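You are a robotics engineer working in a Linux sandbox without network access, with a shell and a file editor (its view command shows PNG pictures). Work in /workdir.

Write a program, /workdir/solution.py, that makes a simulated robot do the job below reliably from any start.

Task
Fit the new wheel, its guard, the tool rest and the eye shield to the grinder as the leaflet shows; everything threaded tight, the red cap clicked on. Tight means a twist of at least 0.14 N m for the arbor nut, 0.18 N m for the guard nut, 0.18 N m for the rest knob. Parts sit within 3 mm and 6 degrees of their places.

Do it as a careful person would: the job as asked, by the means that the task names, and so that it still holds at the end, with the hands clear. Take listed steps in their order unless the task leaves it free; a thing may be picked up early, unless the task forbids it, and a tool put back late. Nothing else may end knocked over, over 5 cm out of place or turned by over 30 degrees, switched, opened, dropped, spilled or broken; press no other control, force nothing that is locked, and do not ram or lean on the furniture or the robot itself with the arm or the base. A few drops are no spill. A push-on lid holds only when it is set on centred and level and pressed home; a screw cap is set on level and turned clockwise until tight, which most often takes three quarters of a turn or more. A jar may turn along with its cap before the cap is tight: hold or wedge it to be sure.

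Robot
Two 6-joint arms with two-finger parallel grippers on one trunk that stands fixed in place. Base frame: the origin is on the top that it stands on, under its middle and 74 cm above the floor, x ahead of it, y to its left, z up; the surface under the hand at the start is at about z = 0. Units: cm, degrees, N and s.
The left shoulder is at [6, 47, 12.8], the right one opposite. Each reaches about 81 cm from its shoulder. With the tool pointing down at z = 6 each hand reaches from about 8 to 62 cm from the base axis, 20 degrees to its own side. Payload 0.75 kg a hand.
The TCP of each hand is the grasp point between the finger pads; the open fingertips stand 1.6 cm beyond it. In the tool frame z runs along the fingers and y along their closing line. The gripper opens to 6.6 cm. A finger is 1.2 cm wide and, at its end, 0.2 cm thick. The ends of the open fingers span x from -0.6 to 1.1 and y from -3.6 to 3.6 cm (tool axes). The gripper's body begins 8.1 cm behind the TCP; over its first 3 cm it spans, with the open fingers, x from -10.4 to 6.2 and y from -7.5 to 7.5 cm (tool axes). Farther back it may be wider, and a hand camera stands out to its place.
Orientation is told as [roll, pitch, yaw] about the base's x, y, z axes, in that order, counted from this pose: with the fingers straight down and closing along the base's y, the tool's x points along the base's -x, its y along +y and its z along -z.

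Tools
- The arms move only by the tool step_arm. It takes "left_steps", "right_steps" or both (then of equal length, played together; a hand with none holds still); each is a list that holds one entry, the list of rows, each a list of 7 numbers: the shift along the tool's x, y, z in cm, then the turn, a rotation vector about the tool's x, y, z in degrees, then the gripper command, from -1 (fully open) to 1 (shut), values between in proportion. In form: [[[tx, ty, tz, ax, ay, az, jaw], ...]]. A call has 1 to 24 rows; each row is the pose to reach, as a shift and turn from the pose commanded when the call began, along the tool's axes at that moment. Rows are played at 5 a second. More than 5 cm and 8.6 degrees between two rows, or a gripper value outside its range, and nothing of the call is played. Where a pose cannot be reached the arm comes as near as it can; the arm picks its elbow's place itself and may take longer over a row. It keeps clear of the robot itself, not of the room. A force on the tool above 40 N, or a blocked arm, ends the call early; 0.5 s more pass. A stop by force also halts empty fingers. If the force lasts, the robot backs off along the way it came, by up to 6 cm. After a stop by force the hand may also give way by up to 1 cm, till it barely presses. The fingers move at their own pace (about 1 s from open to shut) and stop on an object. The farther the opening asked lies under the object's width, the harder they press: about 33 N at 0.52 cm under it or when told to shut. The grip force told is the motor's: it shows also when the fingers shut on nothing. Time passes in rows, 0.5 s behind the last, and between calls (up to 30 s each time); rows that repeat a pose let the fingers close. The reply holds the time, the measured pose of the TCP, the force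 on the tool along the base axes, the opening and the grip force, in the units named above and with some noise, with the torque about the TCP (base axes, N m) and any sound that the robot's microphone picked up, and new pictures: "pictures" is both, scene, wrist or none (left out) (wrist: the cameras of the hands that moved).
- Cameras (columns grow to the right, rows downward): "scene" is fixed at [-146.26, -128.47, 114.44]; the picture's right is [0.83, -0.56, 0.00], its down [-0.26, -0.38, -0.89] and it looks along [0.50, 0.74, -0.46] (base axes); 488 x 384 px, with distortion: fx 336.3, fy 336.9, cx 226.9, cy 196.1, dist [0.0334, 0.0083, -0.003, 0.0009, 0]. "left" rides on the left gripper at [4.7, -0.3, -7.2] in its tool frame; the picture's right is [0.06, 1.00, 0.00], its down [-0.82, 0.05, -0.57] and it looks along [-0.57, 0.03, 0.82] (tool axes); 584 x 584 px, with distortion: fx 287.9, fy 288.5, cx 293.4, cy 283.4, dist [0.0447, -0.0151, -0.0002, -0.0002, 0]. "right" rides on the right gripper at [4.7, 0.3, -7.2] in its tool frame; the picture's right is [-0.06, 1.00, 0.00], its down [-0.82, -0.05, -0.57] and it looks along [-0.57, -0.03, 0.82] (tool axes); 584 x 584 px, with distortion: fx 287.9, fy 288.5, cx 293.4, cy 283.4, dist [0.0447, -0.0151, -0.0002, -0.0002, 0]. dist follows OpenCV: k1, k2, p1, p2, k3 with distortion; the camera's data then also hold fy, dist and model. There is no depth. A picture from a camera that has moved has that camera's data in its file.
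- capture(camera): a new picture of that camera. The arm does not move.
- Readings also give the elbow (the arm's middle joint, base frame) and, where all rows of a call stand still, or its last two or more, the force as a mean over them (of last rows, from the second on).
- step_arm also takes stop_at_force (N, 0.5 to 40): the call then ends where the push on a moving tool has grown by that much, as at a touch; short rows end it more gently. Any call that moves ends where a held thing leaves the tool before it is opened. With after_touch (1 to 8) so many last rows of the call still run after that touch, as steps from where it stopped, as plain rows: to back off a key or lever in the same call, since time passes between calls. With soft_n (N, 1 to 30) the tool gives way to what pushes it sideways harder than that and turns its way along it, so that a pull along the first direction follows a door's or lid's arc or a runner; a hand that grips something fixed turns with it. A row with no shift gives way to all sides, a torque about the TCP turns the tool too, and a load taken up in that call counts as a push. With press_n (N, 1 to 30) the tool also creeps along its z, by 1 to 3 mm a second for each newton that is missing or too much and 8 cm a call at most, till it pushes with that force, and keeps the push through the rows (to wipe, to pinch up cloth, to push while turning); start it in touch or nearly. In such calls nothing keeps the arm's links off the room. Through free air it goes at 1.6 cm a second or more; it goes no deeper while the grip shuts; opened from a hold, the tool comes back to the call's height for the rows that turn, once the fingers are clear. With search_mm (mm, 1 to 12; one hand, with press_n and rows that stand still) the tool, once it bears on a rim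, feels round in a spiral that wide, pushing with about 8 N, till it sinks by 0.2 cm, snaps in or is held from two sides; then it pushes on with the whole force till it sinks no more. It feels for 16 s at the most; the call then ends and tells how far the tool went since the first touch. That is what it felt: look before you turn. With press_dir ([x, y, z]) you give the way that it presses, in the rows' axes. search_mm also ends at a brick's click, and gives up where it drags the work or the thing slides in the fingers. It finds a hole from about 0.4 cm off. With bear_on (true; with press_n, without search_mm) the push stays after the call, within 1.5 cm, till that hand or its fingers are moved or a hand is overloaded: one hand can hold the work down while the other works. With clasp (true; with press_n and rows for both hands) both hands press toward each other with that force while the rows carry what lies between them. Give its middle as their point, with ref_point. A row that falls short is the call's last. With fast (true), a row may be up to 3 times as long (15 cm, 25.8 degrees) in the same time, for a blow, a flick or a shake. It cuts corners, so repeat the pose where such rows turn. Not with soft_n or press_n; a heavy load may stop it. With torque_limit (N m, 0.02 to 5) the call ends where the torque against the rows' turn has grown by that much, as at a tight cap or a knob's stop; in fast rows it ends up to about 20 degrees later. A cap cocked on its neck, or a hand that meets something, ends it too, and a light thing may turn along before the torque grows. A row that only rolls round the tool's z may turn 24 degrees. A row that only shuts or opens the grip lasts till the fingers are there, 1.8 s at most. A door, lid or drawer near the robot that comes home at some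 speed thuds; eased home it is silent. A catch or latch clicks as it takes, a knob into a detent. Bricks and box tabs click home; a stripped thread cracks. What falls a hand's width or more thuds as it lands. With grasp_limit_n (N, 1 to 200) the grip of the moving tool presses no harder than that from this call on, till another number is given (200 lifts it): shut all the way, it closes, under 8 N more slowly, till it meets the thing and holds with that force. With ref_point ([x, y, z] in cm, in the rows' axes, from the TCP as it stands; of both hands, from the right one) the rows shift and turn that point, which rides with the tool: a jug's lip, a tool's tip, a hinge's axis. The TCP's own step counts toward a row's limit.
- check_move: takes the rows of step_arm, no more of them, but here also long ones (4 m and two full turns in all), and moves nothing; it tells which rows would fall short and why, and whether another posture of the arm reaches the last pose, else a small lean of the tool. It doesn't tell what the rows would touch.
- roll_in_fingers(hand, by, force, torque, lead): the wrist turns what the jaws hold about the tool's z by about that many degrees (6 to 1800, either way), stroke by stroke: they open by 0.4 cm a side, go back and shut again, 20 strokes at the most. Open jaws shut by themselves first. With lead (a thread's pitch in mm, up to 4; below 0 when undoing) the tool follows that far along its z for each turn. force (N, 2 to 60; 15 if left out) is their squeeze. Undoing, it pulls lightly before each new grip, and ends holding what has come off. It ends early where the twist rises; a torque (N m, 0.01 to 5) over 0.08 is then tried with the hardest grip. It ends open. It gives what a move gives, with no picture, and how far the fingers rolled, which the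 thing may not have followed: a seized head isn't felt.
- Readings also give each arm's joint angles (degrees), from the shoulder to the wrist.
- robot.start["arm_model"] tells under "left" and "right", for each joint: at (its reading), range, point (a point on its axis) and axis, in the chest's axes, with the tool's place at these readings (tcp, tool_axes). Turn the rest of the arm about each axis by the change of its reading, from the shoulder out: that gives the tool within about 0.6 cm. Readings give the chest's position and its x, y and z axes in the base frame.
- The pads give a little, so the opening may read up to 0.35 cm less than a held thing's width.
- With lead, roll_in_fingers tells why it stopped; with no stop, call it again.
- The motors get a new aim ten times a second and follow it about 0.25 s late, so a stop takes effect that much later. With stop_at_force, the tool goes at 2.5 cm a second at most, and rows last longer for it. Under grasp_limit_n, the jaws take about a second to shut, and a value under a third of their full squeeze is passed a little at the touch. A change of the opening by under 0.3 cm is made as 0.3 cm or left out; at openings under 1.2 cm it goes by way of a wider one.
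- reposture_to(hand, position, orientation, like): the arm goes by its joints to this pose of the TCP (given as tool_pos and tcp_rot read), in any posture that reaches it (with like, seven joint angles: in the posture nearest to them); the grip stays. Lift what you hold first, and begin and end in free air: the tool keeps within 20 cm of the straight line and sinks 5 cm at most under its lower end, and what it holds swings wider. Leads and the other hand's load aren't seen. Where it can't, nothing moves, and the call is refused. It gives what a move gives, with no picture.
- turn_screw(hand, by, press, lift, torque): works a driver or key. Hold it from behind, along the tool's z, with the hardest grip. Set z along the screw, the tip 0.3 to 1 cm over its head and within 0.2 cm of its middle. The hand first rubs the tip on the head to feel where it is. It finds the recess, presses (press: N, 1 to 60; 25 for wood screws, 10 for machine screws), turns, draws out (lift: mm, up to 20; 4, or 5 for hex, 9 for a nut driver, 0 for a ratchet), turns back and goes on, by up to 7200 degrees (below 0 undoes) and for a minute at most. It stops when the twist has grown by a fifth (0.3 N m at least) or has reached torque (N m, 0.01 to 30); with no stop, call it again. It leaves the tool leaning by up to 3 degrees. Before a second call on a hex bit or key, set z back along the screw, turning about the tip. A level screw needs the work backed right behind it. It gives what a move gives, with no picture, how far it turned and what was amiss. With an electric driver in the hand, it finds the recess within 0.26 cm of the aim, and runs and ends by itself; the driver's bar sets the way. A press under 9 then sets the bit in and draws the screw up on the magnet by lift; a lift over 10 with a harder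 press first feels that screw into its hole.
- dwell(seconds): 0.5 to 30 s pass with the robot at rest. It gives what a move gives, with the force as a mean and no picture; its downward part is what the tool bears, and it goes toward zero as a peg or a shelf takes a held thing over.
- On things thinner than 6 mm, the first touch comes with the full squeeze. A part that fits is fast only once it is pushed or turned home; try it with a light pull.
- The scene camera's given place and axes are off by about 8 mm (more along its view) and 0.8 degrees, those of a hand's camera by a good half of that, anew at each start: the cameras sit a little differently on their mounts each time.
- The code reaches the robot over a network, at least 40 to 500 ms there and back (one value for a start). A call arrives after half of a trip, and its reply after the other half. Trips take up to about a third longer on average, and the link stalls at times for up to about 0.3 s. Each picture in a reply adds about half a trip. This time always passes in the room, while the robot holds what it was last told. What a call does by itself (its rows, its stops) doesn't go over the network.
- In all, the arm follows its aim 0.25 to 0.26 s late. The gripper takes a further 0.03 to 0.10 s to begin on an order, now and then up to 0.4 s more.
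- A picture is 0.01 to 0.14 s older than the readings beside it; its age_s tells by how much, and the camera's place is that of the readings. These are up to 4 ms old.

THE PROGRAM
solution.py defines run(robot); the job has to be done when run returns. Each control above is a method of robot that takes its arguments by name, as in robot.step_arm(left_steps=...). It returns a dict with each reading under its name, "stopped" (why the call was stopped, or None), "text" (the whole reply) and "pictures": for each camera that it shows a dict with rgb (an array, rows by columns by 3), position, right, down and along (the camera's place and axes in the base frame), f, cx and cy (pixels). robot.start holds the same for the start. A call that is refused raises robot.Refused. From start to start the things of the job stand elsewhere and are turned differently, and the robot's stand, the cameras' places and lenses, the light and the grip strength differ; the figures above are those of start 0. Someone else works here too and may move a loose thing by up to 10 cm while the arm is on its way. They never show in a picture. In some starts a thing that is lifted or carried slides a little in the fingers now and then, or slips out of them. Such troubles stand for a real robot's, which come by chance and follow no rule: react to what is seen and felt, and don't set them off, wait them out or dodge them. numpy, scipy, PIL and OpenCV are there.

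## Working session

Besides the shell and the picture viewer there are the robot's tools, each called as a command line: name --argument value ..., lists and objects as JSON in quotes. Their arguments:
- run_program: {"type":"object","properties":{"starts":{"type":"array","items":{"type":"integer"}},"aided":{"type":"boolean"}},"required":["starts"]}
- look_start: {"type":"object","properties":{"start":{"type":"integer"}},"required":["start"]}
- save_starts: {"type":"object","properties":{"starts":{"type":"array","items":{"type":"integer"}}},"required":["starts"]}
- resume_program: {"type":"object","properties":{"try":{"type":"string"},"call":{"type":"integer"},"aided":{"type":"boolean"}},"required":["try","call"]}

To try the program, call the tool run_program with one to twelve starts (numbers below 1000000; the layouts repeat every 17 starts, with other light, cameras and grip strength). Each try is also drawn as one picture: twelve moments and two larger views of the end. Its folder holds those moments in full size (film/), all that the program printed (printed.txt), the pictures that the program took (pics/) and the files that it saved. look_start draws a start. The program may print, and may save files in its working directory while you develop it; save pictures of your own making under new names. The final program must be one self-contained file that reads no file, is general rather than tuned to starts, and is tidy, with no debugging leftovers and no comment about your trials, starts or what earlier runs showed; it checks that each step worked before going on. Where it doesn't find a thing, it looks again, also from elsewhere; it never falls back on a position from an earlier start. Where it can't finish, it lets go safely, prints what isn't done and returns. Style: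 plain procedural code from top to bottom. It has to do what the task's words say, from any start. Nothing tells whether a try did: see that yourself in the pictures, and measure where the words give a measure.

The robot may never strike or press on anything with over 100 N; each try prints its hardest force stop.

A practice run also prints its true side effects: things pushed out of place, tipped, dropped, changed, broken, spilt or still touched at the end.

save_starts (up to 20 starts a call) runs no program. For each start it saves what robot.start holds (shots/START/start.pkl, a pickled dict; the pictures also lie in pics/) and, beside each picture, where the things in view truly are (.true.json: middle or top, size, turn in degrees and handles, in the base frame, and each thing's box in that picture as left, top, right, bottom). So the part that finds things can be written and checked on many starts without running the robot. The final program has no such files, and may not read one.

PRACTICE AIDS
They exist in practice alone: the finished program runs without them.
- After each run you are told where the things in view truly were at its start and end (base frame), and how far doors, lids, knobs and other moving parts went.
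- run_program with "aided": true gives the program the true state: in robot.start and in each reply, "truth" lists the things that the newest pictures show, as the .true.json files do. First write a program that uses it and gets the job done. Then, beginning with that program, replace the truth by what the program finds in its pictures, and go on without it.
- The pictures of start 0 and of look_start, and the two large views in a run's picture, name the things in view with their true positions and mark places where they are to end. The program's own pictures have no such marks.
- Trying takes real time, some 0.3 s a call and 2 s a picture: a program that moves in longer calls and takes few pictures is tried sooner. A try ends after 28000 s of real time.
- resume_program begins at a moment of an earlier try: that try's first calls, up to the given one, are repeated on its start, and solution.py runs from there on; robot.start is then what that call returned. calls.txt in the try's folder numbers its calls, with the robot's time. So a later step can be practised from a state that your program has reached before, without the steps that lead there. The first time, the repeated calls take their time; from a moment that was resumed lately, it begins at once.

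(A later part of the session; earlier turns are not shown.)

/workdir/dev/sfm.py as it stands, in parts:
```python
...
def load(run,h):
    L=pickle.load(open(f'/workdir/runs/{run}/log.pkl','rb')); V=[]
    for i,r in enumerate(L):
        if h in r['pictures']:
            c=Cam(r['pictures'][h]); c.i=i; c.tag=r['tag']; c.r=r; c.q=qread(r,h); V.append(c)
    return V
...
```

```bash
cd /workdir; cat src/s6b_move.py src/s9_handle.py
```

```text
# ----------------------------------------------------------------------------- moving the arms

MOST_DROOP = np.array([.2, .8, .8, .5, .6, .3])


def trailing(hand, q):
    """How the soft joints trail their command: by so much under the arm's weight, and by up to so much either way through friction."""
    elbow, wrist, tool = arm_points(hand, q)
    upper, fore, outer = np.diff([SHOULDER[hand], elbow, wrist, tool[0]], axis=0) @ rot_z(q[0])[:, 0]
    return (np.array([0., .65 - .03 * upper - .051 * fore - .018 * outer, -.33, 0., -.007 * outer, 0.]),
            np.array([.13, .38 + .0157 * (upper + fore + outer), .47, .1, .2, .11]))


def resting_command(hand):
    return forward(hand, arms[hand]['q'] + trailing(hand, arms[hand]['q'])[0])


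def note(reply):
    scene['heard'] += re.findall('snap|click', str(reply.get('heard')))
    for hand in HANDS:
        if hand + '_joint angles' in reply:
            arms[hand].update(q=read_joints(reply, hand), opening=float(reply[hand + '_gripper_width']), angles=list(reply[hand + '_joint angles']),
                              force=np.array(reply[hand + '_wrist_force']), torque=np.array(reply[hand + '_ft_torque']))
    return reply


def joints(hand):
    return arms[hand]['q'] + calibration[hand][:6] + arms[hand]['trim']


def tool_pose(hand):
    return forward(hand, joints(hand))


def held_pose(hand):
    return compose(tool_pose(hand), arms[hand]['hold'])


def play(robot, commands, still=0, **options):
    """Sends each hand's commanded poses as rows, in as many calls as that takes."""
    length = max(len(poses) for poses in commands.values()) + still
    for first in range(0, length, 24):
        steps = {}
        for hand, poses in commands.items():
            poses, (origin, axes) = (poses + poses[-1:] * length)[:length][first:first + 24], arms[hand]['command']
            jaw = min(1., max(-1., 1 - 2 * arms[hand]['asked'] / OPEN))
            steps[hand + '_steps'] = [[[*map(float, (pose[0] - origin) @ axes), *map(float, vec_of(axes.T @ pose[1])), jaw] for pose in poses]]
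            arms[hand]['command'] = poses[-1]
        last = first + 24 >= length
        reply = note(robot.step_arm(**steps, **{key: value for key, value in options.items() if last or key != 'pictures'}))
        if 'out of reach' in reply['text']:
            for hand in commands:
                arms[hand]['unsure'] = True
        if reply['stopped']:
            for hand in commands:
                arms[hand].update(command=resting_command(hand), unsure=True, slack=np.zeros(6))
            break
    for hand, arm in arms.items():
        if arm['part'] and (arm['opening'] < arm['grasp']['width'] - .7 or hand in commands and 'left the tool' in (reply['stopped'] or '')):
            lose_part(hand)
    return reply


def lose_part(hand):
    say('LOST', hand, pp(held_pose(hand)))  # DBG
    kind, arms[hand]['part'] = arms[hand]['part']['kind'], None
    for block in [part for part in scene['loose'] if part['kind'] == 'block' and kind == 'wheel']:
        forget(block)
        scene['knocked'].setdefault('block', block['pose'])
        scene['lost'].append(('block', block['pose']))
    scene['lost'].append((kind, held_pose(hand)))


def commands_for(hand, path, touching=False):
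    """Commanded poses that take the soft joints along a path of true joint angles.

    Where the last move ended short in free air, that is put down to weight and made up for; not so after
    a move that may have touched something, or the tool would press ever harder on it.
    """
    arm, q = arms[hand], arms[hand]['q']
    sag, friction = trailing(hand, q)
    lag = inverse(hand, arm['command']) - q - sag
    if not arm['touching']:
        beyond = lag - arm['droop'] - np.where(np.abs(arm['slack']) > .9 * friction, arm['slack'], np.clip(lag - arm['droop'], -friction, friction))
        arm['droop'] = np.clip(arm['droop'] + .45 * beyond, -MOST_DROOP, MOST_DROOP)
    slack, commands = np.clip(lag - arm['droop'], -friction, friction), [arm['command']]
    for goal in np.array(path) - calibration[hand][:6] - arm['trim']:
        sag, friction = trailing(hand, goal)
        slack, q = np.clip(slack + 2.5 * (goal - q), -friction, friction), goal
        pose = forward(hand, q + sag + slack + arm['droop'])
        step = pose_error(pose, commands[-1])
        count = math.ceil(max(norm(step[:3]) / 4.7, norm(step[3:]) / 8.4, 1e-6))
        commands += [moved(pose, -step * (count - 1 - i) / count) for i in range(count)]
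    arm.update(slack=slack, touching=touching)
    return commands[1:]


def paced(hand, corners):
    """Joint angles, one a row, through the corners of a route; slow at its two ends."""
    dense = np.vstack([corners[0]] + [np.linspace(a, b, math.ceil(np.abs(b - a).max() / 2) + 2)[1:] for a, b in zip(corners, corners[1:])])
    steps = np.array([pose_error(forward(hand, b), forward(hand, a)) for a, b in zip(dense, dense[1:])])
    run = np.r_[0, np.cumsum(np.maximum(np.linalg.norm(steps[:, :3], axis=1) / 3.8, np.linalg.norm(steps[:, 3:], axis=1) / 7.8) + 1e-6)]
    count = math.ceil(run[-1] + 2.2)
    pace = np.minimum(1., np.minimum(np.arange(count) + 1.2, count - np.arange(count) - .5) / 2.5)
    return [np.array([np.interp(at, run, column) for column in dense.T]) for at in np.cumsum(pace) / pace.sum() * run[-1]]


def settle_command(robot, hand):
    """Makes the command known exactly again; only in free air."""
    pose = resting_command(hand)
    angles = Rotation.from_matrix(pose[1] @ TOOL_DOWN.T).as_euler('xyz', degrees=True)
    try:
        note(robot.reposture_to(hand=hand, position=pose[0].tolist(), orientation=angles.tolist(), like=arms[hand]['angles']))
        arms[hand].update(command=pose, unsure=False, slack=np.zeros(6), droop=np.zeros(6))
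    except robot.Refused:
        say('refused')  # DBG
        arms[hand]['command'] = arms[hand]['command'] or pose


def travel(robot, hand, pose, **options):
    """Takes the tool to a pose by a clear route. Returns the reply, or None where it did not get there."""
    if arms[hand]['unsure']:
        settle_command(robot, hand)
    goal, arms[hand]['watching'] = inverse(hand, pose), False
    corners = None if goal is None else route(hand, joints(hand), goal, things() + arm_things(other(hand)))
    say('no route', hand, pp(tool_pose(hand)), pp(pose)) if not corners else 0  # DBG
    reply = corners and play(robot, {hand: commands_for(hand, paced(hand, corners))}, **options)
    return reply if reply and not reply['stopped'] and norm(tool_pose(hand)[0] - pose[0]) < 3. else None


def line_of(hand, poses, speed):
    """Joint angles, one a row, that take the tool through poses in straight lines at so many cm a row."""
    path, start = [], tool_pose(hand)
    for pose in poses:
        step = pose_error(pose, start)
        count = math.ceil(max(norm(step[:3]) / speed, norm(step[3:]) / 6., 1e-6))
        path += [inverse(hand, moved(start, step * (i + 1) / count)) for i in range(count)]
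        start = pose
    return [q for q in path if q is not None] or [joints(hand)]


def glide(robot, hand, poses, speed, touching=False, **options):
    return play(robot, {hand: commands_for(hand, line_of(hand, poses, speed), touching)}, **options)


def with_jaws(hand, opening, commands=()):
    """Commands that begin with a row in which only the fingers move."""
    arms[hand]['asked'] = opening
    return {hand: [arms[hand]['command'], *commands]}


def look(robot, hand, reply=None):
    """The hand's view, from the reply where that holds one, else from a new picture."""
    pictures = reply['pictures'] if reply and hand in (reply.get('pictures') or {}) else robot.capture(camera=hand)['pictures']
    return make_view(hand, arms[hand]['q'], arms[hand]['opening'], pictures[hand])




# ----------------------------------------------------------------------------- picking up and putting down

def close_up(robot, hand, reply, part, pose, reach):
    """Fits the part in the hand's picture. Returns its pose and how well edges and colour agree."""
    view, others = look(robot, hand, reply), things(part)
    pose, agreement = fit_standing([view], part['kind'], pose, others, reach)
    share = tone_share([view], part['kind'], pose, others)
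    say('  close', round(agreement, 2), round(share, 2), pp(pose), truth(part['kind'], pose[0]))  # DBG
    shots('pick', [view], None, (SHAPES[part['kind']], pose))  # DBG
    return pose, agreement * min(1., .5 + share / .3)


def grip(robot, hand, part, grasp, pose):
    """Brings the open fingers the last way round the part and shuts them. Returns whether they hold it."""
    arm, tool = arms[hand], compose(pose, grasp['pose'])
    glide(robot, hand, [backed(tool, .7)], .4)
    for _ in range(3):
        if glide(robot, hand, [tool], .2, True)['stopped']:
            return False
        miss = tool_pose(hand)[0] - tool[0]
        say('  near', miss, forces(hand))  # DBG
        if norm(miss[:2]) < .25 and miss[2] < .12:
            break
    play(robot, with_jaws(hand, 0.))
    hold = compose(invert(tool_pose(hand)), pose)
    if abs(arm['opening'] + .15 - grasp['width']) < .55:
        arm.update(part=part, grasp=grasp, hold=shifted(hold, (0., (invert(grasp['pose'])[0] - hold[0])[1], 0.)))
    return arm['part'] is not None


def take_hold(robot, move):
    """Looks at the part twice on the way to it and grips it. Returns whether it is held."""
    hand, part, grasp, arm = move['hand'], move['part'], move['grasp'], arms[move['hand']]
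    arm.update(asked=OPEN, trim=np.zeros(6), unsure=True)
    reply = travel(robot, hand, backed(compose(move['stand'], grasp['pose']), BACK_OFF), still=2, pictures='wrist')
    if not reply:
        failed_picks.append((hand, compose(move['stand'], grasp['pose'])))
        return False
    start = tool_pose(hand)
    pose, score = close_up(robot, hand, reply, part, move['stand'], 1.2)
    there = score > (.2 if part.get('checked') else .36)
    if there:
        arm['asked'] = move['opening']
        reply = glide(robot, hand, [backed(compose(pose, grasp['pose']), 2.2)], .9, still=1, pictures='wrist')
        pose, second = close_up(robot, hand, reply, part, pose, .4)
        there = second > (.4 if part.get('checked') else .65) * score
    forget(part)
    if there and grip(robot, hand, part, grasp, pose):
        return True
    scene['lost'].append((part['kind'], pose))
    failed_picks.extend([(hand, compose(pose, grasp['pose']))] * there)
    play(robot, with_jaws(hand, move['opening'], commands_for(hand, line_of(hand, [start], 1.))))
    return False


def pick_up(robot, move):
    """Grips the part and lifts it. Returns whether it is held."""
    hand = move['hand']
    if take_hold(robot, move):
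        glide(robot, hand, lift_path(move['part']['kind'], move['grasp'], tool_pose(hand), things()) or [shifted(tool_pose(hand), 3. * UP)], .7)
    return arms[hand]['part'] is not None


def tool_for(hand, pose):
    return compose(pose, invert(arms[hand]['hold']))


def height_of(hand):
    return held_pose(hand)[0][2]


def let_go(robot, hand, gap=EASE, **options):
    """Opens the fingers a little and draws the hand back."""
    arm, lifted = arms[hand], shifted(tool_pose(hand), .7 * UP)
    arm['part'] = None
    away = commands_for(hand, line_of(hand, [lifted, backed(lifted, BACK_OFF - 1.)], .7), True)
    return play(robot, with_jaws(hand, min(OPEN, arm['grasp']['width'] + 2 * gap), away), **options)


def put_down(robot, hand, pose, grasp_at):
    """Sets the held part down on the table, with the tool at a pose in the part's frame. Returns whether it lies there.

    A part that was not upright, or is not set down so, has to be looked for afterwards.
    """
    arm, part, tool = arms[hand], arms[hand]['part'], compose(pose, grasp_at)
    balls = np.vstack([part_balls(part['kind'], arm['hold']), hand_balls(arm['opening'])])
    tool = shifted(tool, -(tool[0] + balls[:, :3] @ tool[1].T)[:, 2].min() * UP)
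    if not travel(robot, hand, shifted(tool, 3. * UP)) or not arm['part']:
        return False
    glide(robot, hand, [shifted(tool, .8 * UP)], .5)
    for _ in range(3):
        if arm['part'] and tool_pose(hand)[0][2] > tool[0][2] + .05 and arm['force'][2] < 9.:
            glide(robot, hand, [shifted(tool, -.15 * UP)], .2, True)
    say('  put', tool_pose(hand)[0] - tool[0], forces(hand))  # DBG
    if not arm['part']:
        return False
    place = np.r_[held_pose(hand)[0][:2], 0.]
    if has_fallen(part) or lean_of(compose(tool, arm['hold'])) > LEVEL:
        scene['lost'].append((part['kind'], held_pose(hand)))
    else:
        scene['loose'].append({'kind': part['kind'], 'pose': (place, pose[1])})
    let_go(robot, hand, .6 if has_fallen(part) else EASE)
    return True


def set_aside(robot, hand):
    """Puts the held part on some free place of the table, level if the hand can do that. Returns whether it stands there."""
    arm, kind = arms[hand], arms[hand]['part']['kind']
    park(robot, other(hand))
    for grasp in (dict(arm['grasp'], pose=invert(arm['hold'])), arm['grasp']):
        for spot in free_spots(kind, things()):
            for yaw in np.arange(0., 360., 30.) if 0 < LOOKS[kind][1] < 4 else (0.,):
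                cost, stand, _ = picks(hand, kind, stands_of(kind, upright(*spot, yaw)), [grasp], things())[0]
                if cost < 3. and arm['part'] and put_down(robot, hand, stand, grasp['pose']):
                    return True
    return False


# ----------------------------------------------------------------------------- watching the work

SEEN = .36


def watch_pose(hand, target, worker_poses, part_thing):
    """Where the free hand sees best what the other one does at the target."""
    worker = other(hand)
    bodies = [arm_things(worker, inverse(worker, pose)) for pose in worker_poses]
    shape, (origin, axes) = part_thing
    rim = origin + shape['edges'][::len(shape['edges']) // 40, :3] @ axes.T
    points = np.vstack([rim[~hidden_by([part_thing], rim + (0, 0, .03), rim.mean(0) + 30 * UP)][:30], np.linspace(target - .6 * UP, target + UP, 12)])
    first_sight = (target - compose(worker_poses[0], camera_mount(worker, calibration[worker]))[0])[:2]
    options = [(cost / 3 + (distance / 18) ** 2 + 1.5 * math.cos(math.radians(azimuth - heading(first_sight))) ** 2 + abs(tilt - 30) / 30, pose, eye)
               for cost, azimuth, tilt, distance, pose, eye in viewpoints(hand, target, (18., 30., 42.), (15., 18., 22., 27., 34.))]
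    best = math.inf, None
    for cost, pose, eye in sorted(options, key=lambda option: option[0]):
        if cost < best[0]:
            hidden = behind_fingers({'tool': pose, 'pose': (eye, None), 'opening': OPEN}, points)
            cost += 3 * (hidden | hidden_by(bodies[0][:1] + assembly(), points + .04 * UP, eye)).mean()
            if cost < best[0] and clearance(hand_balls(OPEN, 3), [pose], things() + sum(bodies, []))[0] > 1.7:
                best = cost, pose
    return best[1]


def anchor(view, others):
    """Sets the view's pose right against the grinder and what is fitted to it."""
    top = shifted(scene['grinder'], 15. * UP)
    pose = search(sights_of([view], assembly(), others, 6.), top, step_grid((.3, .1), (.3, .1), (.3, .1)))
    view['pose'] = compose(compose(top, invert(pose)), view['pose'])
    pose, agreement, _ = refine(sights_of([view], assembly(), others), top, [.15, .15, .15, .25, .25, .25], (2.5, 1.5))
    view['pose'] = compose(compose(top, invert(pose)), view['pose'])
    view['tool'] = compose(view['pose'], invert(camera_mount(view['hand'], calibration[view['hand']])))
    return agreement


def work_views(robot, hand, reply, kind, pose):
    """The working hand's view and, if it watches, the other's; both set right against the grinder."""
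    views = [look(robot, hand, reply)] + ([look(robot, other(hand))] if arms[other(hand)]['watching'] else [])
    for view in views:
        anchor(view, [(SHAPES[kind], pose)] + arm_things(other(view['hand']))[:1])
    return views


def fit_at_grinder(views, kind, pose, guesses):
    """Fits a part at the grinder; each guess tells by which steps it may be off, the likeliest first.

    Returns its pose and how well its edges agree.
    """
    shape, bodies, found = SHAPES[kind], [arm_things(other(view['hand']))[:1] for view in views], []

    def sights(at):
        return [(view, *visible_edges(view, [(shape, at)], assembly() + body, 1.5, int(140 + 30 * shape['high'][0]))) for view, body in zip(views, bodies)]

    for rank, ways in enumerate(guesses):
        for start in starting_turns(kind, pose):
            spread = np.vstack([ways, np.r_[0, 0, 0, 9. * UP]]) if kind == 'knob' else ways
            fit = home_in(sights(start), start, spread)
            for reaches in ((3., 2.), (2., 1.5)):
                fit, agreement, _ = refine(sights(fit), fit, spread, reaches, start)
            if kind == 'knob':
                fit = fit[0], fit[1] @ rot_z(yaw_of(pose) - yaw_of(fit))
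            found.append((agreement - .02 * rank, agreement, fit))
    say('   fits', [round(entry[1], 2) for entry in found])  # DBG
    return max(found, key=lambda entry: entry[0])[:0:-1]


def slide_ways(hand, size):
    """The steps by which the held part is likely to be off: a little every way, more where it can slide between the fingers."""
    (origin, _), (position, axes), turns = held_pose(hand), tool_pose(hand), LOOKS[arms[hand]['part']['kind']][1] > 0
    pivot = np.r_[np.radians(np.cross(axes[:, 1], origin - position - axes @ FINGERTIP)), axes[:, 1]]
    slides = [np.r_[.2 * axes[:, 0], 0, 0, 0], np.r_[.15 * axes[:, 2], 0, 0, 0], 3. * pivot, np.r_[0, 0, 0, 2. * turns * UP]]
    return np.vstack([size * np.array(slides), np.diag([.1, .1, .1, .4, .4, 0.])[:5]])


def trim_arm(hand, view):
    """Takes up the arm's remaining error as a view that was set right against the grinder tells it."""
    arms[hand]['trim'][:3] += np.linalg.solve(jacobian(hand, joints(hand))[:3, :3], view['tool'][0] - tool_pose(hand)[0])


def measure_held(robot, hand, reply=None):
    """Corrects the part's hold by what the hands see. Returns how well its edges agree, and by how much the hold was off."""
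    kind = arms[hand]['part']['kind']
    views = work_views(robot, hand, reply, kind, held_pose(hand))
    trim_arm(hand, views[0])
    pose, agreement = fit_at_grinder(views, kind, held_pose(hand), [slide_ways(hand, size) for size in (.15, 1., 2., 4.)])
    change = pose_error(pose, held_pose(hand))
    arms[hand]['hold'] = compose(invert(tool_pose(hand)), pose)
    say('measured', round(agreement, 2), change, pp(pose), truth(kind, pose[0]))  # DBG
    shots('aim', views, hand)  # DBG
    return agreement, norm(change[:3]) + norm(change[3:]) / 12


def inspect(robot, hand, kind, pose, reply=None):
    """Looks for a part near a pose at the grinder. Returns its pose and how well its edges agree."""
    views, turns = work_views(robot, hand, reply, kind, pose), LOOKS[kind][1] > 0
    guesses = [size * np.diag([.03, .03, .15, .7, .7, 1. * turns]) for size in (1., 3., 7.)]
    pose, agreement = fit_at_grinder(views, kind, pose, [np.diag([.025, .025, .2, .2, .2, 0.])] if kind in THREADS else guesses)
    shots('seen', views, None, (SHAPES[kind], pose))  # DBG
    return pose, agreement


# ----------------------------------------------------------------------------- setting a part on its pin

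def bring(robot, hand, step, seat):
    """Carries the held part over its pin and sets the other hand to watch. Returns whether it is there."""
    kind, entry, watcher = step[0], step[3][0], other(hand)
    hover = at_height(seat, max(entry + 2.7, 19.8))
    if not travel(robot, hand, tool_for(hand, hover)) or not arms[hand]['part']:
        return False
    poses = [tool_for(hand, at_height(seat, height)) for height in (entry + .5, hover[0][2], seat[0][2])]
    watch = watch_pose(watcher, at_height(seat, entry)[0], poses + [backed(poses[-1], BACK_OFF)], (SHAPES[kind], at_height(seat, entry + .5)))
    arms[watcher]['watching'] = watch is not None and travel(robot, watcher, watch) is not None
    return arms[hand]['part'] is not None


def badly_held(hand, step, seat):
    """Whether the part has slid so far in the fingers that it had better be gripped anew."""
    off = compose(arms[hand]['grasp']['pose'], arms[hand]['hold'])
    tools = [tool_for(hand, at_height(seat, height)) for height in (step[3][0] + 1.5, seat[0][2])]
    return lean_of(off) > 16. or norm(off[0]) > 1.3 or max(strain(hand, tool) for tool in tools) == math.inf


def aim(robot, hand, step, seat):
    """Holds the part over its pin till both cameras agree with where it is thought to be. Returns whether they do."""
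    for _ in range(4):
        reply = glide(robot, hand, [tool_for(hand, at_height(seat, step[3][0] + 1.4))], .4, still=1, pictures='wrist')
        if not arms[hand]['part']:
            return False
        agreement, change = measure_held(robot, hand, reply)
        say('aim', pp(held_pose(hand), seat), forces(hand))  # DBG
        if badly_held(hand, step, seat):
            return False
        if change < .45 and agreement > SEEN:
            return True
    return False


def sink(robot, hand, seat, height, speed, radius, **options):
    """Lowers the held part to a height while the wrist stirs it a little, so that its holes find their pins."""
    start = height_of(hand)
    count, path = int(np.clip((start - height) / speed + 1, 3, 22)), []
    for row in range(1, count + 1):
        q = inverse(hand, tool_for(hand, at_height(seat, start + (height - start) * row / count)))
        if q is not None:
            size, weight = radius * min(1., row / 5, count - row), np.array([50., 50., 7., 1.5, 1.5, 5.])
            stir = size * np.array([math.cos(.9 * row), math.sin(.9 * row), 0., 0., 0., 4. * math.sin(1.45 * row)])
            system = np.vstack([jacobian(hand, q) * weight[:, None], np.diag([8., 60., 20., 1., 1., 1.])])
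            path.append(q + np.linalg.lstsq(system, np.r_[stir * weight, np.zeros(6)], rcond=None)[0])
    reply = play(robot, {hand: commands_for(hand, path or [joints(hand)], True)}, **options)
    say('  sink', round(height, 2), pp(held_pose(hand), seat), forces(hand))  # DBG
    return reply


def lowest_release(hand, seat):
    """How far down the fingers can follow the part and still open."""
    heights = seat[0][2] + np.arange(0., 1.25, .1)
    room = clearance(hand_balls(arms[hand]['grasp']['width'] + 2 * EASE), [tool_for(hand, at_height(seat, height)) for height in heights], things())
    return heights[np.argmax(room > min(-.06, room.max() - .05))]


def highest_hole(kind, pose):
    return max((pose[0] + pose[1] @ (*hole, 0.))[2] for hole in HOLES.get(kind, [(0., 0.)]))


def pass_gate(robot, hand, step, seat, gate, floor, radius):
    """Stirs the part through a narrow place on its pin; further down, where the pin guides it, also with a harder push."""
    arm, kind, first = arms[hand], step[0], gate == step[3][0]
    if height_of(hand) > gate + .7:
        sink(robot, hand, seat, gate + .45, .3, 0.)
    for depth, through in ((.27 + 3 * radius, max(gate - .22, min(floor + .15, gate - .1))), (1.15, gate - .1))[:1 if first else 2]:
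        reply = arm['part'] and sink(robot, hand, seat, max(gate, floor + .45) - depth, .05, radius, still=1, pictures='wrist')
        if arm['part'] and (first or LOOKS[kind][1] or height_of(hand) > gate - .4):
            measure_held(robot, hand, reply)
        if arm['part'] and highest_hole(kind, held_pose(hand)) < through:
            return True
    return False


def lower(robot, hand, step, seat, radius):
    """Takes the part down its pin, checking at each narrow place that it has passed. Returns whether it has."""
    arm, floor = arms[hand], lowest_release(hand, seat)
    say('  floor', floor - seat[0][2])  # DBG
    if not all(pass_gate(robot, hand, step, seat, gate, floor, radius) for gate in step[3]):
        return False
    for _ in range(5):
        height = height_of(hand)
        if arm['part'] and height > floor + .08 and arm['force'][2] < 11.:
            sink(robot, hand, seat, max(height - 2.2, floor + .3) if height > floor + .7 else floor - .1, .22, .04)
    return arm['part'] is not None


def arc(hand, centre, tool, angle, drop):
    """Joint angles, one a row, that turn the tool about an upright pin and lower it meanwhile."""
    shares = np.linspace(0., 1., math.ceil(abs(angle) / 7.4 + .01) + 1)[1:]
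    path = [inverse(hand, about(centre, tool, share * angle, share * drop)) for share in shares]
    return [q for q in path if q is not None] or [joints(hand)]
```

```bash
cd /workdir; cat src/t1_job.py src/s7_plan.py
```

```text
def start_thread(robot, hand, step, seat, radius):
    """Sets the held nut on the tip of its thread. Returns whether it bears on it, centred and level."""
    arm, tip = arms[hand], step[3][0]
    sink(robot, hand, seat, tip + .45, .3, 0.)
    reply = arm['part'] and sink(robot, hand, seat, tip - .35, .05, .8 * radius, still=1, pictures='wrist')
    if not arm['part'] or measure_held(robot, hand, reply)[0] < SEEN:
        return False
    highest = tip + (.2 if step[0] == 'arbor nut' else .08)
    return norm((held_pose(hand)[0] - seat[0])[:2]) < .2 and height_of(hand) < highest and lean_of(held_pose(hand)) < 4.


def nut_tool(hand, seat, level, angle, aside=0.):
    """The tool's pose round a nut that stands at a level on its pin: turned by an angle, and set a little aside."""
    position, axes = about(seat[0], compose(at_height(seat, level), arms[hand]['grasp']['pose']), angle)
    return position + aside * np.cross(axes[:, 1], UP), axes


def screw_down(robot, hand, step, seat):
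    """Turns the nut down its thread, stroke by stroke, and lets go. Returns whether it got to its seat.

    The last strokes are short and each takes another grip. The twist that ends a stroke is raised step by
    step, so that the nut is known to bear more than is asked even where the fingers slip on it.
    """
    arm, kind, centre, part = arms[hand], step[0], seat[0], arms[hand]['part']
    (pitch, twist), opening = THREADS[kind], arm['grasp']['width'] + 2 * THREAD_GAP
    park(robot, other(hand))
    first, last = swing(hand, centre, nut_tool(hand, seat, centre[2], 0.), opening, things())
    say('swing', first, last)  # DBG
    level, angle, felt, finishing, proving, unseen = step[3][0] - .15, 0., 0., 0, 0, 0
    tool = tool_for(hand, at_height(seat, level - .15))
    for stroke in range(90):
        turn, limit = max(last - angle, -40. if felt else -75. if finishing else -360.), max(twist + .01, felt + .06)
        path = arc(hand, centre, tool, turn, min(-pitch * turn / 360, level - centre[2]))
        reply = play(robot, with_jaws(hand, 0., commands_for(hand, path, True)), torque_limit=limit)
        halted, slipped = 'torque' in (reply['stopped'] or ''), not arm['part']
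        if slipped:
            scene['lost'].pop()
        middle = (first + last) / 2
        reached = middle + wrap(heading(tool_pose(hand)[1][:, 1]) - heading(nut_tool(hand, seat, level, middle)[1][:, 1]))
        level = max(centre[2], level - pitch * (angle - reached) / 360)
        say(' turned', stroke, round(level - centre[2], 2), round(angle), round(reached), round(limit, 2), 'HALT' * halted, forces(hand), truth(kind, centre))  # DBG
        angle = first - max(0., first - last - 75.) * (.38 * finishing % 1.)
        aside = (0., -.2, .2)[finishing % 3]
        looks = stroke % 4 == 0 or halted and not felt or slipped or unseen
        back = arc(hand, centre, nut_tool(hand, seat, level, reached, aside), angle - reached, 0.)
        reply = play(robot, with_jaws(hand, opening, commands_for(hand, back)), **({'still': 1, 'pictures': 'wrist'} if looks else {}))
        arm['part'] = part
        if looks:
            pose, agreement = inspect(robot, hand, kind, at_height(seat, level), reply)
            say(' nut', round(agreement, 2), pp(pose, seat))  # DBG
            level = np.clip(pose[0][2], centre[2], step[3][0]) if agreement > SEEN else level
            unseen = unseen + 1 if slipped and agreement < SEEN else 0
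        tool = nut_tool(hand, seat, level, angle, aside)
        felt = limit if halted and level < centre[2] + .28 else felt
        finishing += felt > 0 or level < centre[2] + .05
        proving += felt > twist
        if felt > twist + .12 or proving > 7 or finishing >= 36 or unseen > 1:
            break
        if norm(tool_pose(hand)[0] - tool[0]) > .2:
            say('  mend', tool_pose(hand)[0] - tool[0])  # DBG
            glide(robot, hand, [tool], .2)
    let_go(robot, hand, THREAD_GAP)
    if unseen > 1 and not felt:
        scene['lost'].append((kind, seat))
        return False
    scene['fitted'].append({'kind': kind, 'pose': seat, 'fast': felt > twist})
    return True


def press_home(robot, hand, step, seat, radius):
    """Pushes the held cap onto the post till it clicks. Returns whether it has."""
    scene['heard'].clear()
    sink(robot, hand, seat, step[3][0] + .45, .3, 0.)
    for depth, share in ((.45, 1.), (.9, .5), (1.3, 0.), (1.7, 0.), (2., 0.)):
        if arms[hand]['part'] and not scene['heard']:
            sink(robot, hand, seat, step[3][0] - depth, .06, share * radius)
            say('  cap', truth('cap'))  # DBG
    return bool(scene['heard'])


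# ----------------------------------------------------------------------------- the job

def is_seated(kind, pose, seat):
    off, turns = pose_error(pose, seat), LOOKS[kind][1] == 1
    askew = math.degrees(math.acos(min(1., pose[1][:, 2] @ seat[1][:, 2]))) > 4.5 or turns and abs(off[5]) > 15.
    return norm(off[:2]) < .3 and off[2] > -.3 and highest_hole(kind, pose) < seat[0][2] + .25 and not askew


def search_grinder(robot, step):
    """Looks for a step's part on top of the grinder."""
    kind, views = step[0], look_around(robot, scene['grinder'][0], True, 18.5)
    for view in views:
        anchor(view, [])
    found = find_perched(views, kind, things(), seat_of(step), step[3][0]) if views else []
    searched(kind, seat_of(step)[0], views, found, seat_of(step))  # DBG
    if found and found[0][0] > FOUND:
        scene['loose'].append({'kind': kind, 'pose': right_way_up(views, kind, found[0][1], things()), 'checked': True})


def find_lost(robot, step=None):
    """Looks for what has moved or slipped: on the table, and then on the grinder if it fell near that."""
    while scene['lost']:
        kind, pose = scene['lost'].pop()
        if search_near(robot, kind, pose):
            continue
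        if kind == 'block':
            scene['loose'].append({'kind': kind, 'pose': pose})
        elif step and pose[0][2] > 11. and norm((pose[0] - scene['grinder'][0])[:2]) < 22.:
            search_grinder(robot, step)


def fit_held(robot, hand, step, seat):
    """Sets the held part on its pin, lets go and looks at it. Returns whether it sits in its place.

    A part that sticks halfway down is let go now and then, as its own weight may seat it.
    """
    arm, kind, part = arms[hand], step[0], arms[hand]['part']
    set_on = start_thread if kind in THREADS else press_home if kind == 'cap' else lower
    for attempt in range(6):
        aimed = aim(robot, hand, step, seat)
        if arm['part'] and not aimed:
            break
        down = aimed and set_on(robot, hand, step, seat, .11 + .025 * attempt)
        say('down', down)  # DBG
        if arm['part'] and not down and (attempt % 3 < 2 or highest_hole(kind, held_pose(hand)) > step[3][0] - 1.):
            continue
        if down and kind in THREADS:
            return screw_down(robot, hand, step, seat)
        if not arm['part']:
            scene['lost'].pop()
        reply = let_go(robot, hand, still=2, pictures='wrist')
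        pose, agreement = inspect(robot, hand, kind, at_height(seat, step[3][0]) if kind in THREADS else seat, reply)
        say('seen', round(agreement, 2), pp(pose, seat), truth(kind, seat[0]))  # DBG
        if kind not in THREADS and (is_seated(kind, pose, seat) if agreement > SEEN and not (down and kind == 'cap') else down):
            scene['fitted'].append({'kind': kind, 'pose': seat, 'fast': down or kind != 'cap'})
            return True
        if agreement > SEEN and norm((pose[0] - seat[0])[:2]) < .6:
            glide(robot, hand, [backed(compose(pose, arm['grasp']['pose']), 2.2)], .7)
            if grip(robot, hand, part, arm['grasp'], pose) and kind in THREADS:
                return screw_down(robot, hand, step, seat)
            if arm['part']:
                continue
            let_go(robot, hand)
        scene['lost'].append((kind, seat))
        return False
    if arm['part']:
        glide(robot, hand, [shifted(tool_pose(hand), max(step[3][0] + 2.5 - height_of(hand), .5) * UP)], .4)
    return False


def is_on_thread(step, pose):
    seat = seat_of(step)[0]
    return step[0] in THREADS and norm((pose[0] - seat)[:2]) < .25 and seat[2] - .3 < pose[0][2] < step[3][0] + .15 and lean_of(pose) < 4.


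def screw_in_place(robot, step, move):
    """Grips a nut that has come to stand on its thread and turns it down. Returns whether it got to its seat."""
    hand, opening = move['hand'], move['grasp']['width'] + 2 * THREAD_GAP
    if not take_hold(robot, dict(move, stand=(move['stand'][0], move['to'][1]), opening=opening)):
        return False
    measure_held(robot, hand)
    return screw_down(robot, hand, step, upright(*seat_of(step)[0], yaw_of(held_pose(hand))))


def do_step(robot, step):
    """Fetches a part and fits it, finding it again if it has moved or slipped. Returns whether it is fitted."""
    kind = step[0]
    failed_picks.clear()
    for _ in range(12):
        find_lost(robot, step)
        if all(part['kind'] != kind for part in scene['loose']) and not search_bench(robot, kind):
            return False
        parts = [part for part in scene['loose'] if part['kind'] == kind]
        for part in parts:
            if kind not in THREADS and kind != 'cap' and is_seated(kind, part['pose'], seat_of(step)):
                forget(part)
                scene['fitted'].append({'kind': kind, 'pose': seat_of(step), 'fast': True})
                return True
        parts = [part for part in parts if part['pose'][0][2] > 11.] or parts
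        move = plan_move(step, [part for part in parts if not has_fallen(part)])
        if move['cost'] == math.inf:
            move = cheapest(plan_righting(part) for part in parts if has_fallen(part))
            failed_picks.extend((move['hand'], compose(move[end], move['grasp']['pose'])) for end in ('stand', 'to') if end in move)
        if move['cost'] == math.inf:
            say('no plan')  # DBG
            return False
        hand = move['hand']
        say('=====', kind, round(move['cost'], 2), hand, move['grasp']['tilt'], pp(move['stand']), move.get('staged', ''), round(time.time() - T0), round(time.process_time()))  # DBG
        park(robot, other(hand))
        if is_on_thread(step, move['stand']) and not move.get('staged'):
            if screw_in_place(robot, step, move):
                return True
            continue
        if not pick_up(robot, move):
            continue
        say('picked', forces(hand), pp(arms[hand]['hold'], invert(move['grasp']['pose'])))  # DBG
        seat = seat_of(step)[0], move['to'][1]
        if move.get('staged'):
            put_down(robot, hand, move['to'], invert(arms[hand]['hold']))
        elif bring(robot, hand, step, seat) and fit_held(robot, hand, step, seat):
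            return True
        elif not arms[hand]['part'] and not scene['lost']:
            return False
        if arms[hand]['part'] and not set_aside(robot, hand) and arms[hand]['part']:
            return False
    return False


def put_back(robot, kind, home):
    """Returns a thing that a falling part may have knocked away to its place. Returns whether it stands there."""
    for _ in range(5):
        last = [part['pose'] for part in scene['loose'] if part['kind'] == kind] + [pose for _, pose in scene['lost']] + [home]
        scene.update(loose=[part for part in scene['loose'] if part['kind'] != kind], lost=[])
        if not search_near(robot, kind, last[0]) and not search_bench(robot, kind):
            return False
        part = scene['loose'][-1]
        grasps, obstacles = grasps_of(kind), things(part)
        if has_fallen(part):
            move = plan_righting(part)
        elif norm((part['pose'][0] - home[0])[:2]) < 3.:
            return True
        else:
            move = cheapest(best_move(hand, part, grasps, picks(hand, kind, stands_of(kind, home), grasps, obstacles), obstacles) for hand in HANDS)
        if move['cost'] == math.inf:
            return False
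        say('===== back', kind, round(move['cost'], 2), move['hand'], pp(move['stand']), pp(move['to']))  # DBG
        park(robot, other(move['hand']))
        if pick_up(robot, move):
            put_down(robot, move['hand'], move['to'], invert(arms[move['hand']]['hold']))
        clear_hands(robot)
    return False


def look_over(robot):
    """Calibrates the arms and finds the grinder and its parts, in up to three rounds. Returns whether that worked."""
    for _ in range(3):
        views = survey(robot)
        if calibrate(views) and learn_scene(views):
            return True
    return False


def clear_hands(robot):
    for hand in HANDS:
        if arms[hand]['part']:
            set_aside(robot, hand)
    for hand in HANDS:
        park(robot, hand)


def run(robot):
    robot = Spy(robot)  # DBG
    note(robot.start)
    for hand in HANDS:
        settle_command(robot, hand)
    done = 0
    if look_over(robot):
        clear_hands(robot)
        started(robot)  # DBG
        while done < len(STEPS) and do_step(robot, STEPS[done]):
            finished(done)  # DBG
            done += 1
        clear_hands(robot)
    undone = [kind + ' may be out of place' for kind, home in scene['knocked'].items() if not put_back(robot, kind, home)]
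    undone += [part['kind'] + ' may be loose' for part in scene['fitted'] if not part['fast']] + [step[0] for step in STEPS[done:]]
    clear_hands(robot)
    savecalls(); dump('end'); say('END', done, undone, round(time.time() - T0))  # DBG
    print('Not done: ' + ', '.join(undone) + '.' if undone else 'All parts are fitted.')


# ----------------------------------------------------------------------------- the job and how its parts are held

SHAFT = (0., 0.)
# In the leaflet's order: the kind, where it goes in the grinder's frame, its height there, and the heights at which it meets something on the way.
STEPS = [('bearing', SHAFT, 11.9, (SHAFT_TIP, 13.8)), ('guard back', SHAFT, PLATE, (STUD_TIP,)), ('collar', SHAFT, 13., (SHAFT_TIP, 13.8)),
         ('flange', SHAFT, 14., (SHAFT_TIP,)), ('bush', SHAFT, 14.8, (SHAFT_TIP,)), ('wheel', SHAFT, 14.8, (SHAFT_TIP, 16.4)),
         ('flange', SHAFT, 16.4, (SHAFT_TIP,)), ('arbor nut', SHAFT, 17.2, (SHAFT_TIP,)), *[('sleeve', stud, 12.9, (STUD_TIP,)) for stud in STUDS],
         ('hood', SHAFT, 12.9, (STUD_TIP, 13.9)), *[('guard nut', stud, 17.7, (STUD_TIP,)) for stud in STUDS],
         ('tool rest', REST_SCREW, PLATE, (14.1, 13.5)), ('knob', REST_SCREW, 13.3, (14.1,)), ('spark guard', POST, PLATE, (POST_TIP, 18.2)),
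         ('eye shield', POST, 13.4, (POST_TIP, 18.2)), ('cap', POST, 18.2, (POST_TIP,))]
# Parts that go over more than one pin, with their holes; threaded parts, with their pitch and the twist asked for (N m).
HOLES = {'guard back': STUDS, 'hood': STUDS, 'tool rest': [(0., 0.), (0., 2.4)]}
THREADS = {'arbor nut': (.18, .14), 'guard nut': (.1, .18), 'knob': (.1, .18)}
# A grip: its middle, the direction of the faces gripped (None: any), their distance, how low the fingers go on the upright part, and what speaks against it.
GRIPS = {'bearing': [((0., 0., .55), None, 3.5, .3, 0.)], 'guard back': [((0., 0., 1.), None, 4.75, .42, 0.)], 'collar': [((0., 0., .5), None, 2.5, .2, 0.)],
         'flange': [((0., 0., .33), None, 4.4, .05, 0.)], 'bush': [((0., 0., .75), None, 2.5, .45, 0.)], 'wheel': [((0., 3.7, 1.5), 0., 5.1, .85, 0.)],
         'arbor nut': [((0., 0., .6), None, 3., .25, 0.)], 'sleeve': [((0., 0., 3.2), None, 1.3, 2.8, 0.)], 'hood': [((0., 0., 5.5), None, 4.4, 4.95, 0.)],
         'guard nut': [((0., 0., 1.1), None, 2.58, .38, 0.)], 'tool rest': [((.7, 3.985, 3.7), 0., .47, 3.4, 0.)],
         'knob': [((0., 0., 1.85), 45., 2.75, 1.2, 0.), ((0., 0., 1.85), None, 2.75, 1.2, 2.)], 'spark guard': [((1.75, -1.75, 3.), -45., .28, 2.5, 0.)],
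         'eye shield': [((.15, 0., 3.5), 0., 1.7, 3.3, 0.), ((0., .15, 3.5), 90., 1.7, 3.3, 0.), ((-2.1, -1.76, 3.5), 40., .3, 3., 1.5)],
         'cap': [((0., 0., .7), None, 1.7, .3, 0.)], 'block': [((0., 0., 2.3), None, 4.4, 1.8, 0.)]}
TILTS, FINE_TILTS = (0., 10., 20., 30., 40., 50., -10., -20., -30.), np.arange(-40., 51., 5.)
TURN_STEP, BACK_OFF, EASE, THREAD_GAP = 12., 6., .25, .55
grasp_lists, failed_picks = {}, []


def seat_of(step):
    return compose(scene['grinder'], upright(*step[1], step[2]))


def stands_of(kind, pose):
    """The turns of a part about its own axis in which it looks the same."""
    repeats = LOOKS[kind][1]
    return [(pose[0], pose[1] @ rot_z(turn)) for turn in np.arange(0., 360., 360. / repeats if repeats else TURN_STEP)]


def grasp_pose(middle, lowest, azimuth, tilt):
    """The tool's pose in the part's frame. Leaning fingers grip nearer to their lower corner."""
    axes, toward_corner = tool_axes(azimuth, tilt), .28 * np.clip(tilt / 25, -1, 1)
    height = lowest + (.52 - abs(toward_corner)) * abs(math.sin(math.radians(tilt)))
    return np.array([*middle[:2], height]) - axes @ (FINGERTIP + (toward_corner, 0., 0.)), axes


def spares_part(kind, pose, width):
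    """Whether the open hand, at a pose in the part's frame, stays clear of the part."""
    balls = hand_balls(min(OPEN, width + 1.))
    balls[:, 3] *= balls[:, 2] < 0
    return clearance(balls, [shifted(pose, 40 * UP)], [(SHAPES[kind], upright(0., 0., 40.))])[0] > -.03


def tilt_cost(kind, tilt):
    """What speaks against leaning fingers; one that leans in the wheel's hole wedges itself out of it."""
    return (max(0., abs(tilt) - 10) / (5. if kind == 'wheel' else 22.)) ** 2 + .5 * (tilt < 0)


def grasps_of(kind, cramped=False):
    """The ways to hold an upright part; for a cramped place more of them, with less room to spare."""
    if (kind, cramped) not in grasp_lists:
        grasps, repeats = grasp_lists.setdefault((kind, cramped), []), LOOKS[kind][1]
        for middle, direction, width, lowest, drawback in GRIPS[kind]:
            any_side = np.arange(0., 360. / repeats, TURN_STEP) if repeats else np.arange(0., TURN_STEP, 4. if cramped else TURN_STEP)
            for azimuth in any_side if direction is None else (direction, direction + 180.):
                for tilt in FINE_TILTS if cramped or kind == 'wheel' else TILTS:
                    pose = grasp_pose(middle, lowest, azimuth, tilt)
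                    if spares_part(kind, pose, width):
                        grasps.append({'pose': pose, 'width': width, 'tilt': tilt, 'cost': tilt_cost(kind, tilt) + drawback, 'leeway': .3 * cramped})
    return grasp_lists[kind, cramped]


def backed(pose, by):
    return shifted(pose, -by * pose[1][:, 2])


def pick_path(tool):
    return [tool, tool, backed(tool, 1.), backed(tool, 2.5), backed(tool, BACK_OFF)]


def lift_path(kind, grasp, tool, obstacles):
    """The way up for the tool with a part: straight if there is room, else back along the fingers, else None."""
    hold = invert(grasp['pose'])
    lifted = shifted(tool, (2.2 if kind == 'sleeve' and compose(tool, hold)[0][2] > .9 else .8) * UP)
    for way, balls in ((UP, hand_balls(grasp['width'], 3)), (-tool[1][:, 2], np.zeros((0, 4)))):
        path = [lifted, shifted(lifted, 2. * way), shifted(lifted, (BACK_OFF - 1.) * way)]
        rooms = clearance(np.vstack([part_balls(kind, hold), balls]), [tool] + path[1:], obstacles)
        if rooms[1:].min() > min(.1, rooms[0] - .1):
            return path
    return None


def place_path(tool, rise):
    return [shifted(tool, height * UP) for height in (0., .7, .7 + rise / 3, 2 * rise / 3, rise)] + [backed(tool, 2.), backed(tool, BACK_OFF)]


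def rated(hand, stands, grasps, path_of, gaps, obstacles, carried=None):
    """For each grasp the best of the part's poses: (cost, that pose, opening)."""
    best = [(math.inf, None, None)] * len(grasps)
    for width in {grasp['width'] for grasp in grasps}:
        options = []
        for index, grasp in enumerate(grasps):
            for stand in stands if grasp['width'] == width else ():
                path = path_of(compose(stand, grasp['pose']))
                cost = strain(hand, path[0])
                cost = cost if cost == math.inf else max(cost, *(strain(hand, tool) for tool in path[3:]))
                failures = sum(side == hand and norm(pose_error(tool, path[0]) / (3., 3., 3., 25., 25., 25.)) < 1 for side, tool in failed_picks)
                if cost < math.inf and failures < 3:
                    options.append((index, stand, path, cost + 4 * failures))
        for gap in gaps if options else ():
            opening = min(OPEN, width + 2 * gap)
            rooms = clearance(hand_balls(opening), [tool for option in options for tool in option[2]], obstacles).reshape(len(options), -1) + grasps[0]['leeway']
            for (index, stand, path, cost), crowded in zip(options, crowding(np.where(rooms[:, 0] > -.12, rooms[:, 1:].min(1), 0.))):
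                cost = cost + crowded + 3 * (gaps[0] - gap)
                if (cost < best[index][0] and forearm_room(hand, [inverse(hand, path[0])], obstacles)[0] > 3.9
                        and (carried is None or lift_path(carried, grasps[index], path[0], obstacles))):
                    best[index] = cost, stand, opening
    return best


def picks(hand, kind, stands, grasps, obstacles):
    return rated(hand, stands, grasps, pick_path, (.9, .45), obstacles, kind)


def release_pose(step):
    """Where the part is let go: at its seat, or as far down as the fingers can follow it."""
    return shifted(seat_of(step), {'bearing': .4, 'collar': .5, 'wheel': 1.3}.get(step[0], 0.) * UP)


def about(centre, tool, angle, drop=0.):
    """The tool's pose turned about an upright pin, and lowered."""
    return centre + rot_z(angle) @ (tool[0] - centre) - drop * UP, rot_z(angle) @ tool[1]


def swing(hand, centre, tool, opening, obstacles):
    """The angles, anticlockwise and clockwise, up to which the tool can be turned about a pin."""
    angles = np.arange(-168., 169., 6.)
    tools = [about(centre, tool, angle) for angle in angles]
    free = (np.array([strain(hand, pose) for pose in tools]) < 3.5) & (clearance(hand_balls(opening), tools, obstacles) > -.05)
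    ends = [6. * np.argmin(np.r_[side, False]) for side in (free[angles > 0], free[angles < 0][::-1])]
    return min(ends[0], max(84., 168. - ends[1])), -min(ends[1], max(84., 168. - ends[0]))


def placings(hand, step, grasps, obstacles):
    """For each grasp its best turn at the grinder. A nut is set on turned back, so that its first stroke is a long one."""
    kind, rise = step[0], max(step[3][0] + 2., 19.6) - release_pose(step)[0][2]
    gap = THREAD_GAP if kind in THREADS else EASE
    found = rated(hand, stands_of(kind, release_pose(step)), grasps, lambda tool: place_path(tool, rise), (gap,), obstacles)
    for index, (cost, stand, opening) in enumerate(found):
        if kind in THREADS and cost < math.inf:
            tool = compose(stand, grasps[index]['pose'])
            first, last = swing(hand, stand[0], tool, opening, obstacles)
            back = max(angle for angle in np.arange(0., .7 * first + 1., 6.) if angle == 0 or strain(hand, about(stand[0], tool, angle, -rise - 1.)) < 3.)
            found[index] = cost + 250 / (first - last + 5) - 1.4, (stand[0], rot_z(back) @ stand[1]), opening
    return found


def cheapest(moves):
    return min([*moves, {'cost': math.inf}], key=lambda move: move['cost'])


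def best_move(hand, part, grasps, gives, obstacles):
    """The cheapest way for a hand to take a part with one of the grasps, each of which has its way to give it away."""
    options = sorted(((grasp, give) for grasp, give in zip(grasps, gives) if give[0] < math.inf), key=lambda option: option[0]['cost'] + option[1][0])
    takes = picks(hand, part['kind'], stands_of(part['kind'], part['pose']), [grasp for grasp, _ in options], obstacles)
    moves = [{'cost': grasp['cost'] + take[0] + give[0], 'hand': hand, 'part': part, 'grasp': grasp, 'stand': take[1], 'opening': take[2], 'to': give[1]}
             for (grasp, give), take in zip(options, takes)]
    return cheapest(moves)


def free_spots(kind, obstacles):
    """Places between the arms where a part of the kind can be set down; the roomiest and handiest first."""
    radius = np.linalg.norm(SHAPES[kind]['edges'][:, :2], axis=1).max()
    spots = level_grid((12., -36.), (47., 37.), 2., 0.).reshape(-1, 3).astype(float)
    loops = [circle(reach)[::2] for reach in np.arange(radius + 3., 0., -1.5)]
    points = np.vstack([np.c_[loop, np.full(len(loop), height)] for loop in loops for height in (.5, 4., 11.)])
    room = distance_to(obstacles, spots[:, None] + points).min(1)
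    spots, chosen = spots[room > .3][np.argsort((np.linalg.norm(spots - (24., 0., 0.), axis=1) / 25 - room)[room > .3])], []
    for spot in spots:
        if len(chosen) < 6 and all(norm(spot - before) > 9 for before in chosen):
            chosen.append(spot)
    return chosen


def plan_move(step, parts):
    """The next move toward a step: straight to the grinder if one grasp serves, else to a better place on the table."""
    kind, grasps = step[0], grasps_of(step[0])
    gives = {hand: placings(hand, step, grasps, things(*parts)) for hand in HANDS}
    best = cheapest(best_move(hand, part, grasps, gives[hand], things(part)) for hand in HANDS for part in parts)
    for cramped, part in ((cramped, part) for cramped in (False, True) for part in parts):
        if best['cost'] < (math.inf if cramped else 5.):
            break
        obstacles, usable = things(part), {}
        for hand in HANDS:
            ways = grasps_of(kind, cramped)
            costs = np.array([way['cost'] + take[0] for way, take in zip(ways, picks(hand, kind, stands_of(kind, part['pose']), ways, obstacles))])
            usable[hand] = [ways[index] for index in np.argsort(costs)[:12] if costs[index] < math.inf]
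        for spot in free_spots(kind, obstacles) if any(usable.values()) else ():
            for yaw in np.arange(0., 360., 120. if len(grasps) > 100 else 30.) if 0 < LOOKS[kind][1] < 4 else (0.,):
                there = {'kind': kind, 'pose': upright(*spot, yaw)}
                onward = 2.5 + min(best_move(hand, there, grasps, gives[hand], obstacles)['cost'] for hand in HANDS)
                for hand in HANDS if onward < best['cost'] else ():
                    move = best_move(hand, part, usable[hand], picks(hand, kind, stands_of(kind, there['pose']), usable[hand], obstacles), obstacles)
                    if move['cost'] + onward < best['cost']:
                        best = dict(move, cost=move['cost'] + onward, staged=True)
            if best['cost'] < 6.:
                return best
    return best
```

```bash
cd /workdir; ls runs | tail -30; ls runs/*022*117* | head; grep -n "" runs/*022*117*/printed.txt | cut -c1-170 | tail -40; python - <<'E'
import json,glob
for s in range(17):
    for f in glob.glob(f'shots/{s}/**/*scene*.true.json',recursive=True)[:1]:
        d=json.load(open(f))
        d=d if isinstance(d,list) else d.get('things',d)
        names=[(t.get('name'),t) for t in d] if isinstance(d,list) else list(d.items())
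        if s==0: print([n for n,_ in names])
        for n,t in names:
            if 'crown' in n or n=='grinder' or 'swivel' in n: print(s,n,t)
E
```

```text
019_start8
019_start9
020_start0
020_start1
020_start11
020_start12
020_start13
020_start14
020_start15
020_start16
020_start3
020_start4
020_start7
020_start8
021_start102
021_start104
021_start106
021_start107
021_start108
021_start110
021_start111
021_start112
022_start106
022_start107
022_start108
022_start110
022_start111
022_start115
022_start117
022_start118
after0.pkl
after1.pkl
after2.pkl
after3.pkl
after4.pkl
after5.pkl
after6.pkl
after7.pkl
after8.pkl
after9.pkl
1:Not done: sleeve, hood, guard nut, guard nut, guard nut, tool rest, knob, spark guard, eye shield, cap.
['guard back', 'shaft collar', 'wheel flange', 'wheel flange', 'wheel bush', 'new grinding wheel', 'guard sleeve', 'guard sleeve', 'guard sleeve', 'guard hood', 'tool rest', 'spark guard', 'eye shield', 'arbor nut', 'guard nut', 'guard nut']
1 swivel head {'name': 'swivel head', 'centre': [40.0, 49.5, 3.3], 'size': [7.5, 8.1, 6.6], 'yaw': -90.0, 'tilt': 0, 'foot_top_z': [0.0, 6.6], 'box': [296, 179, 307, 189]}
```

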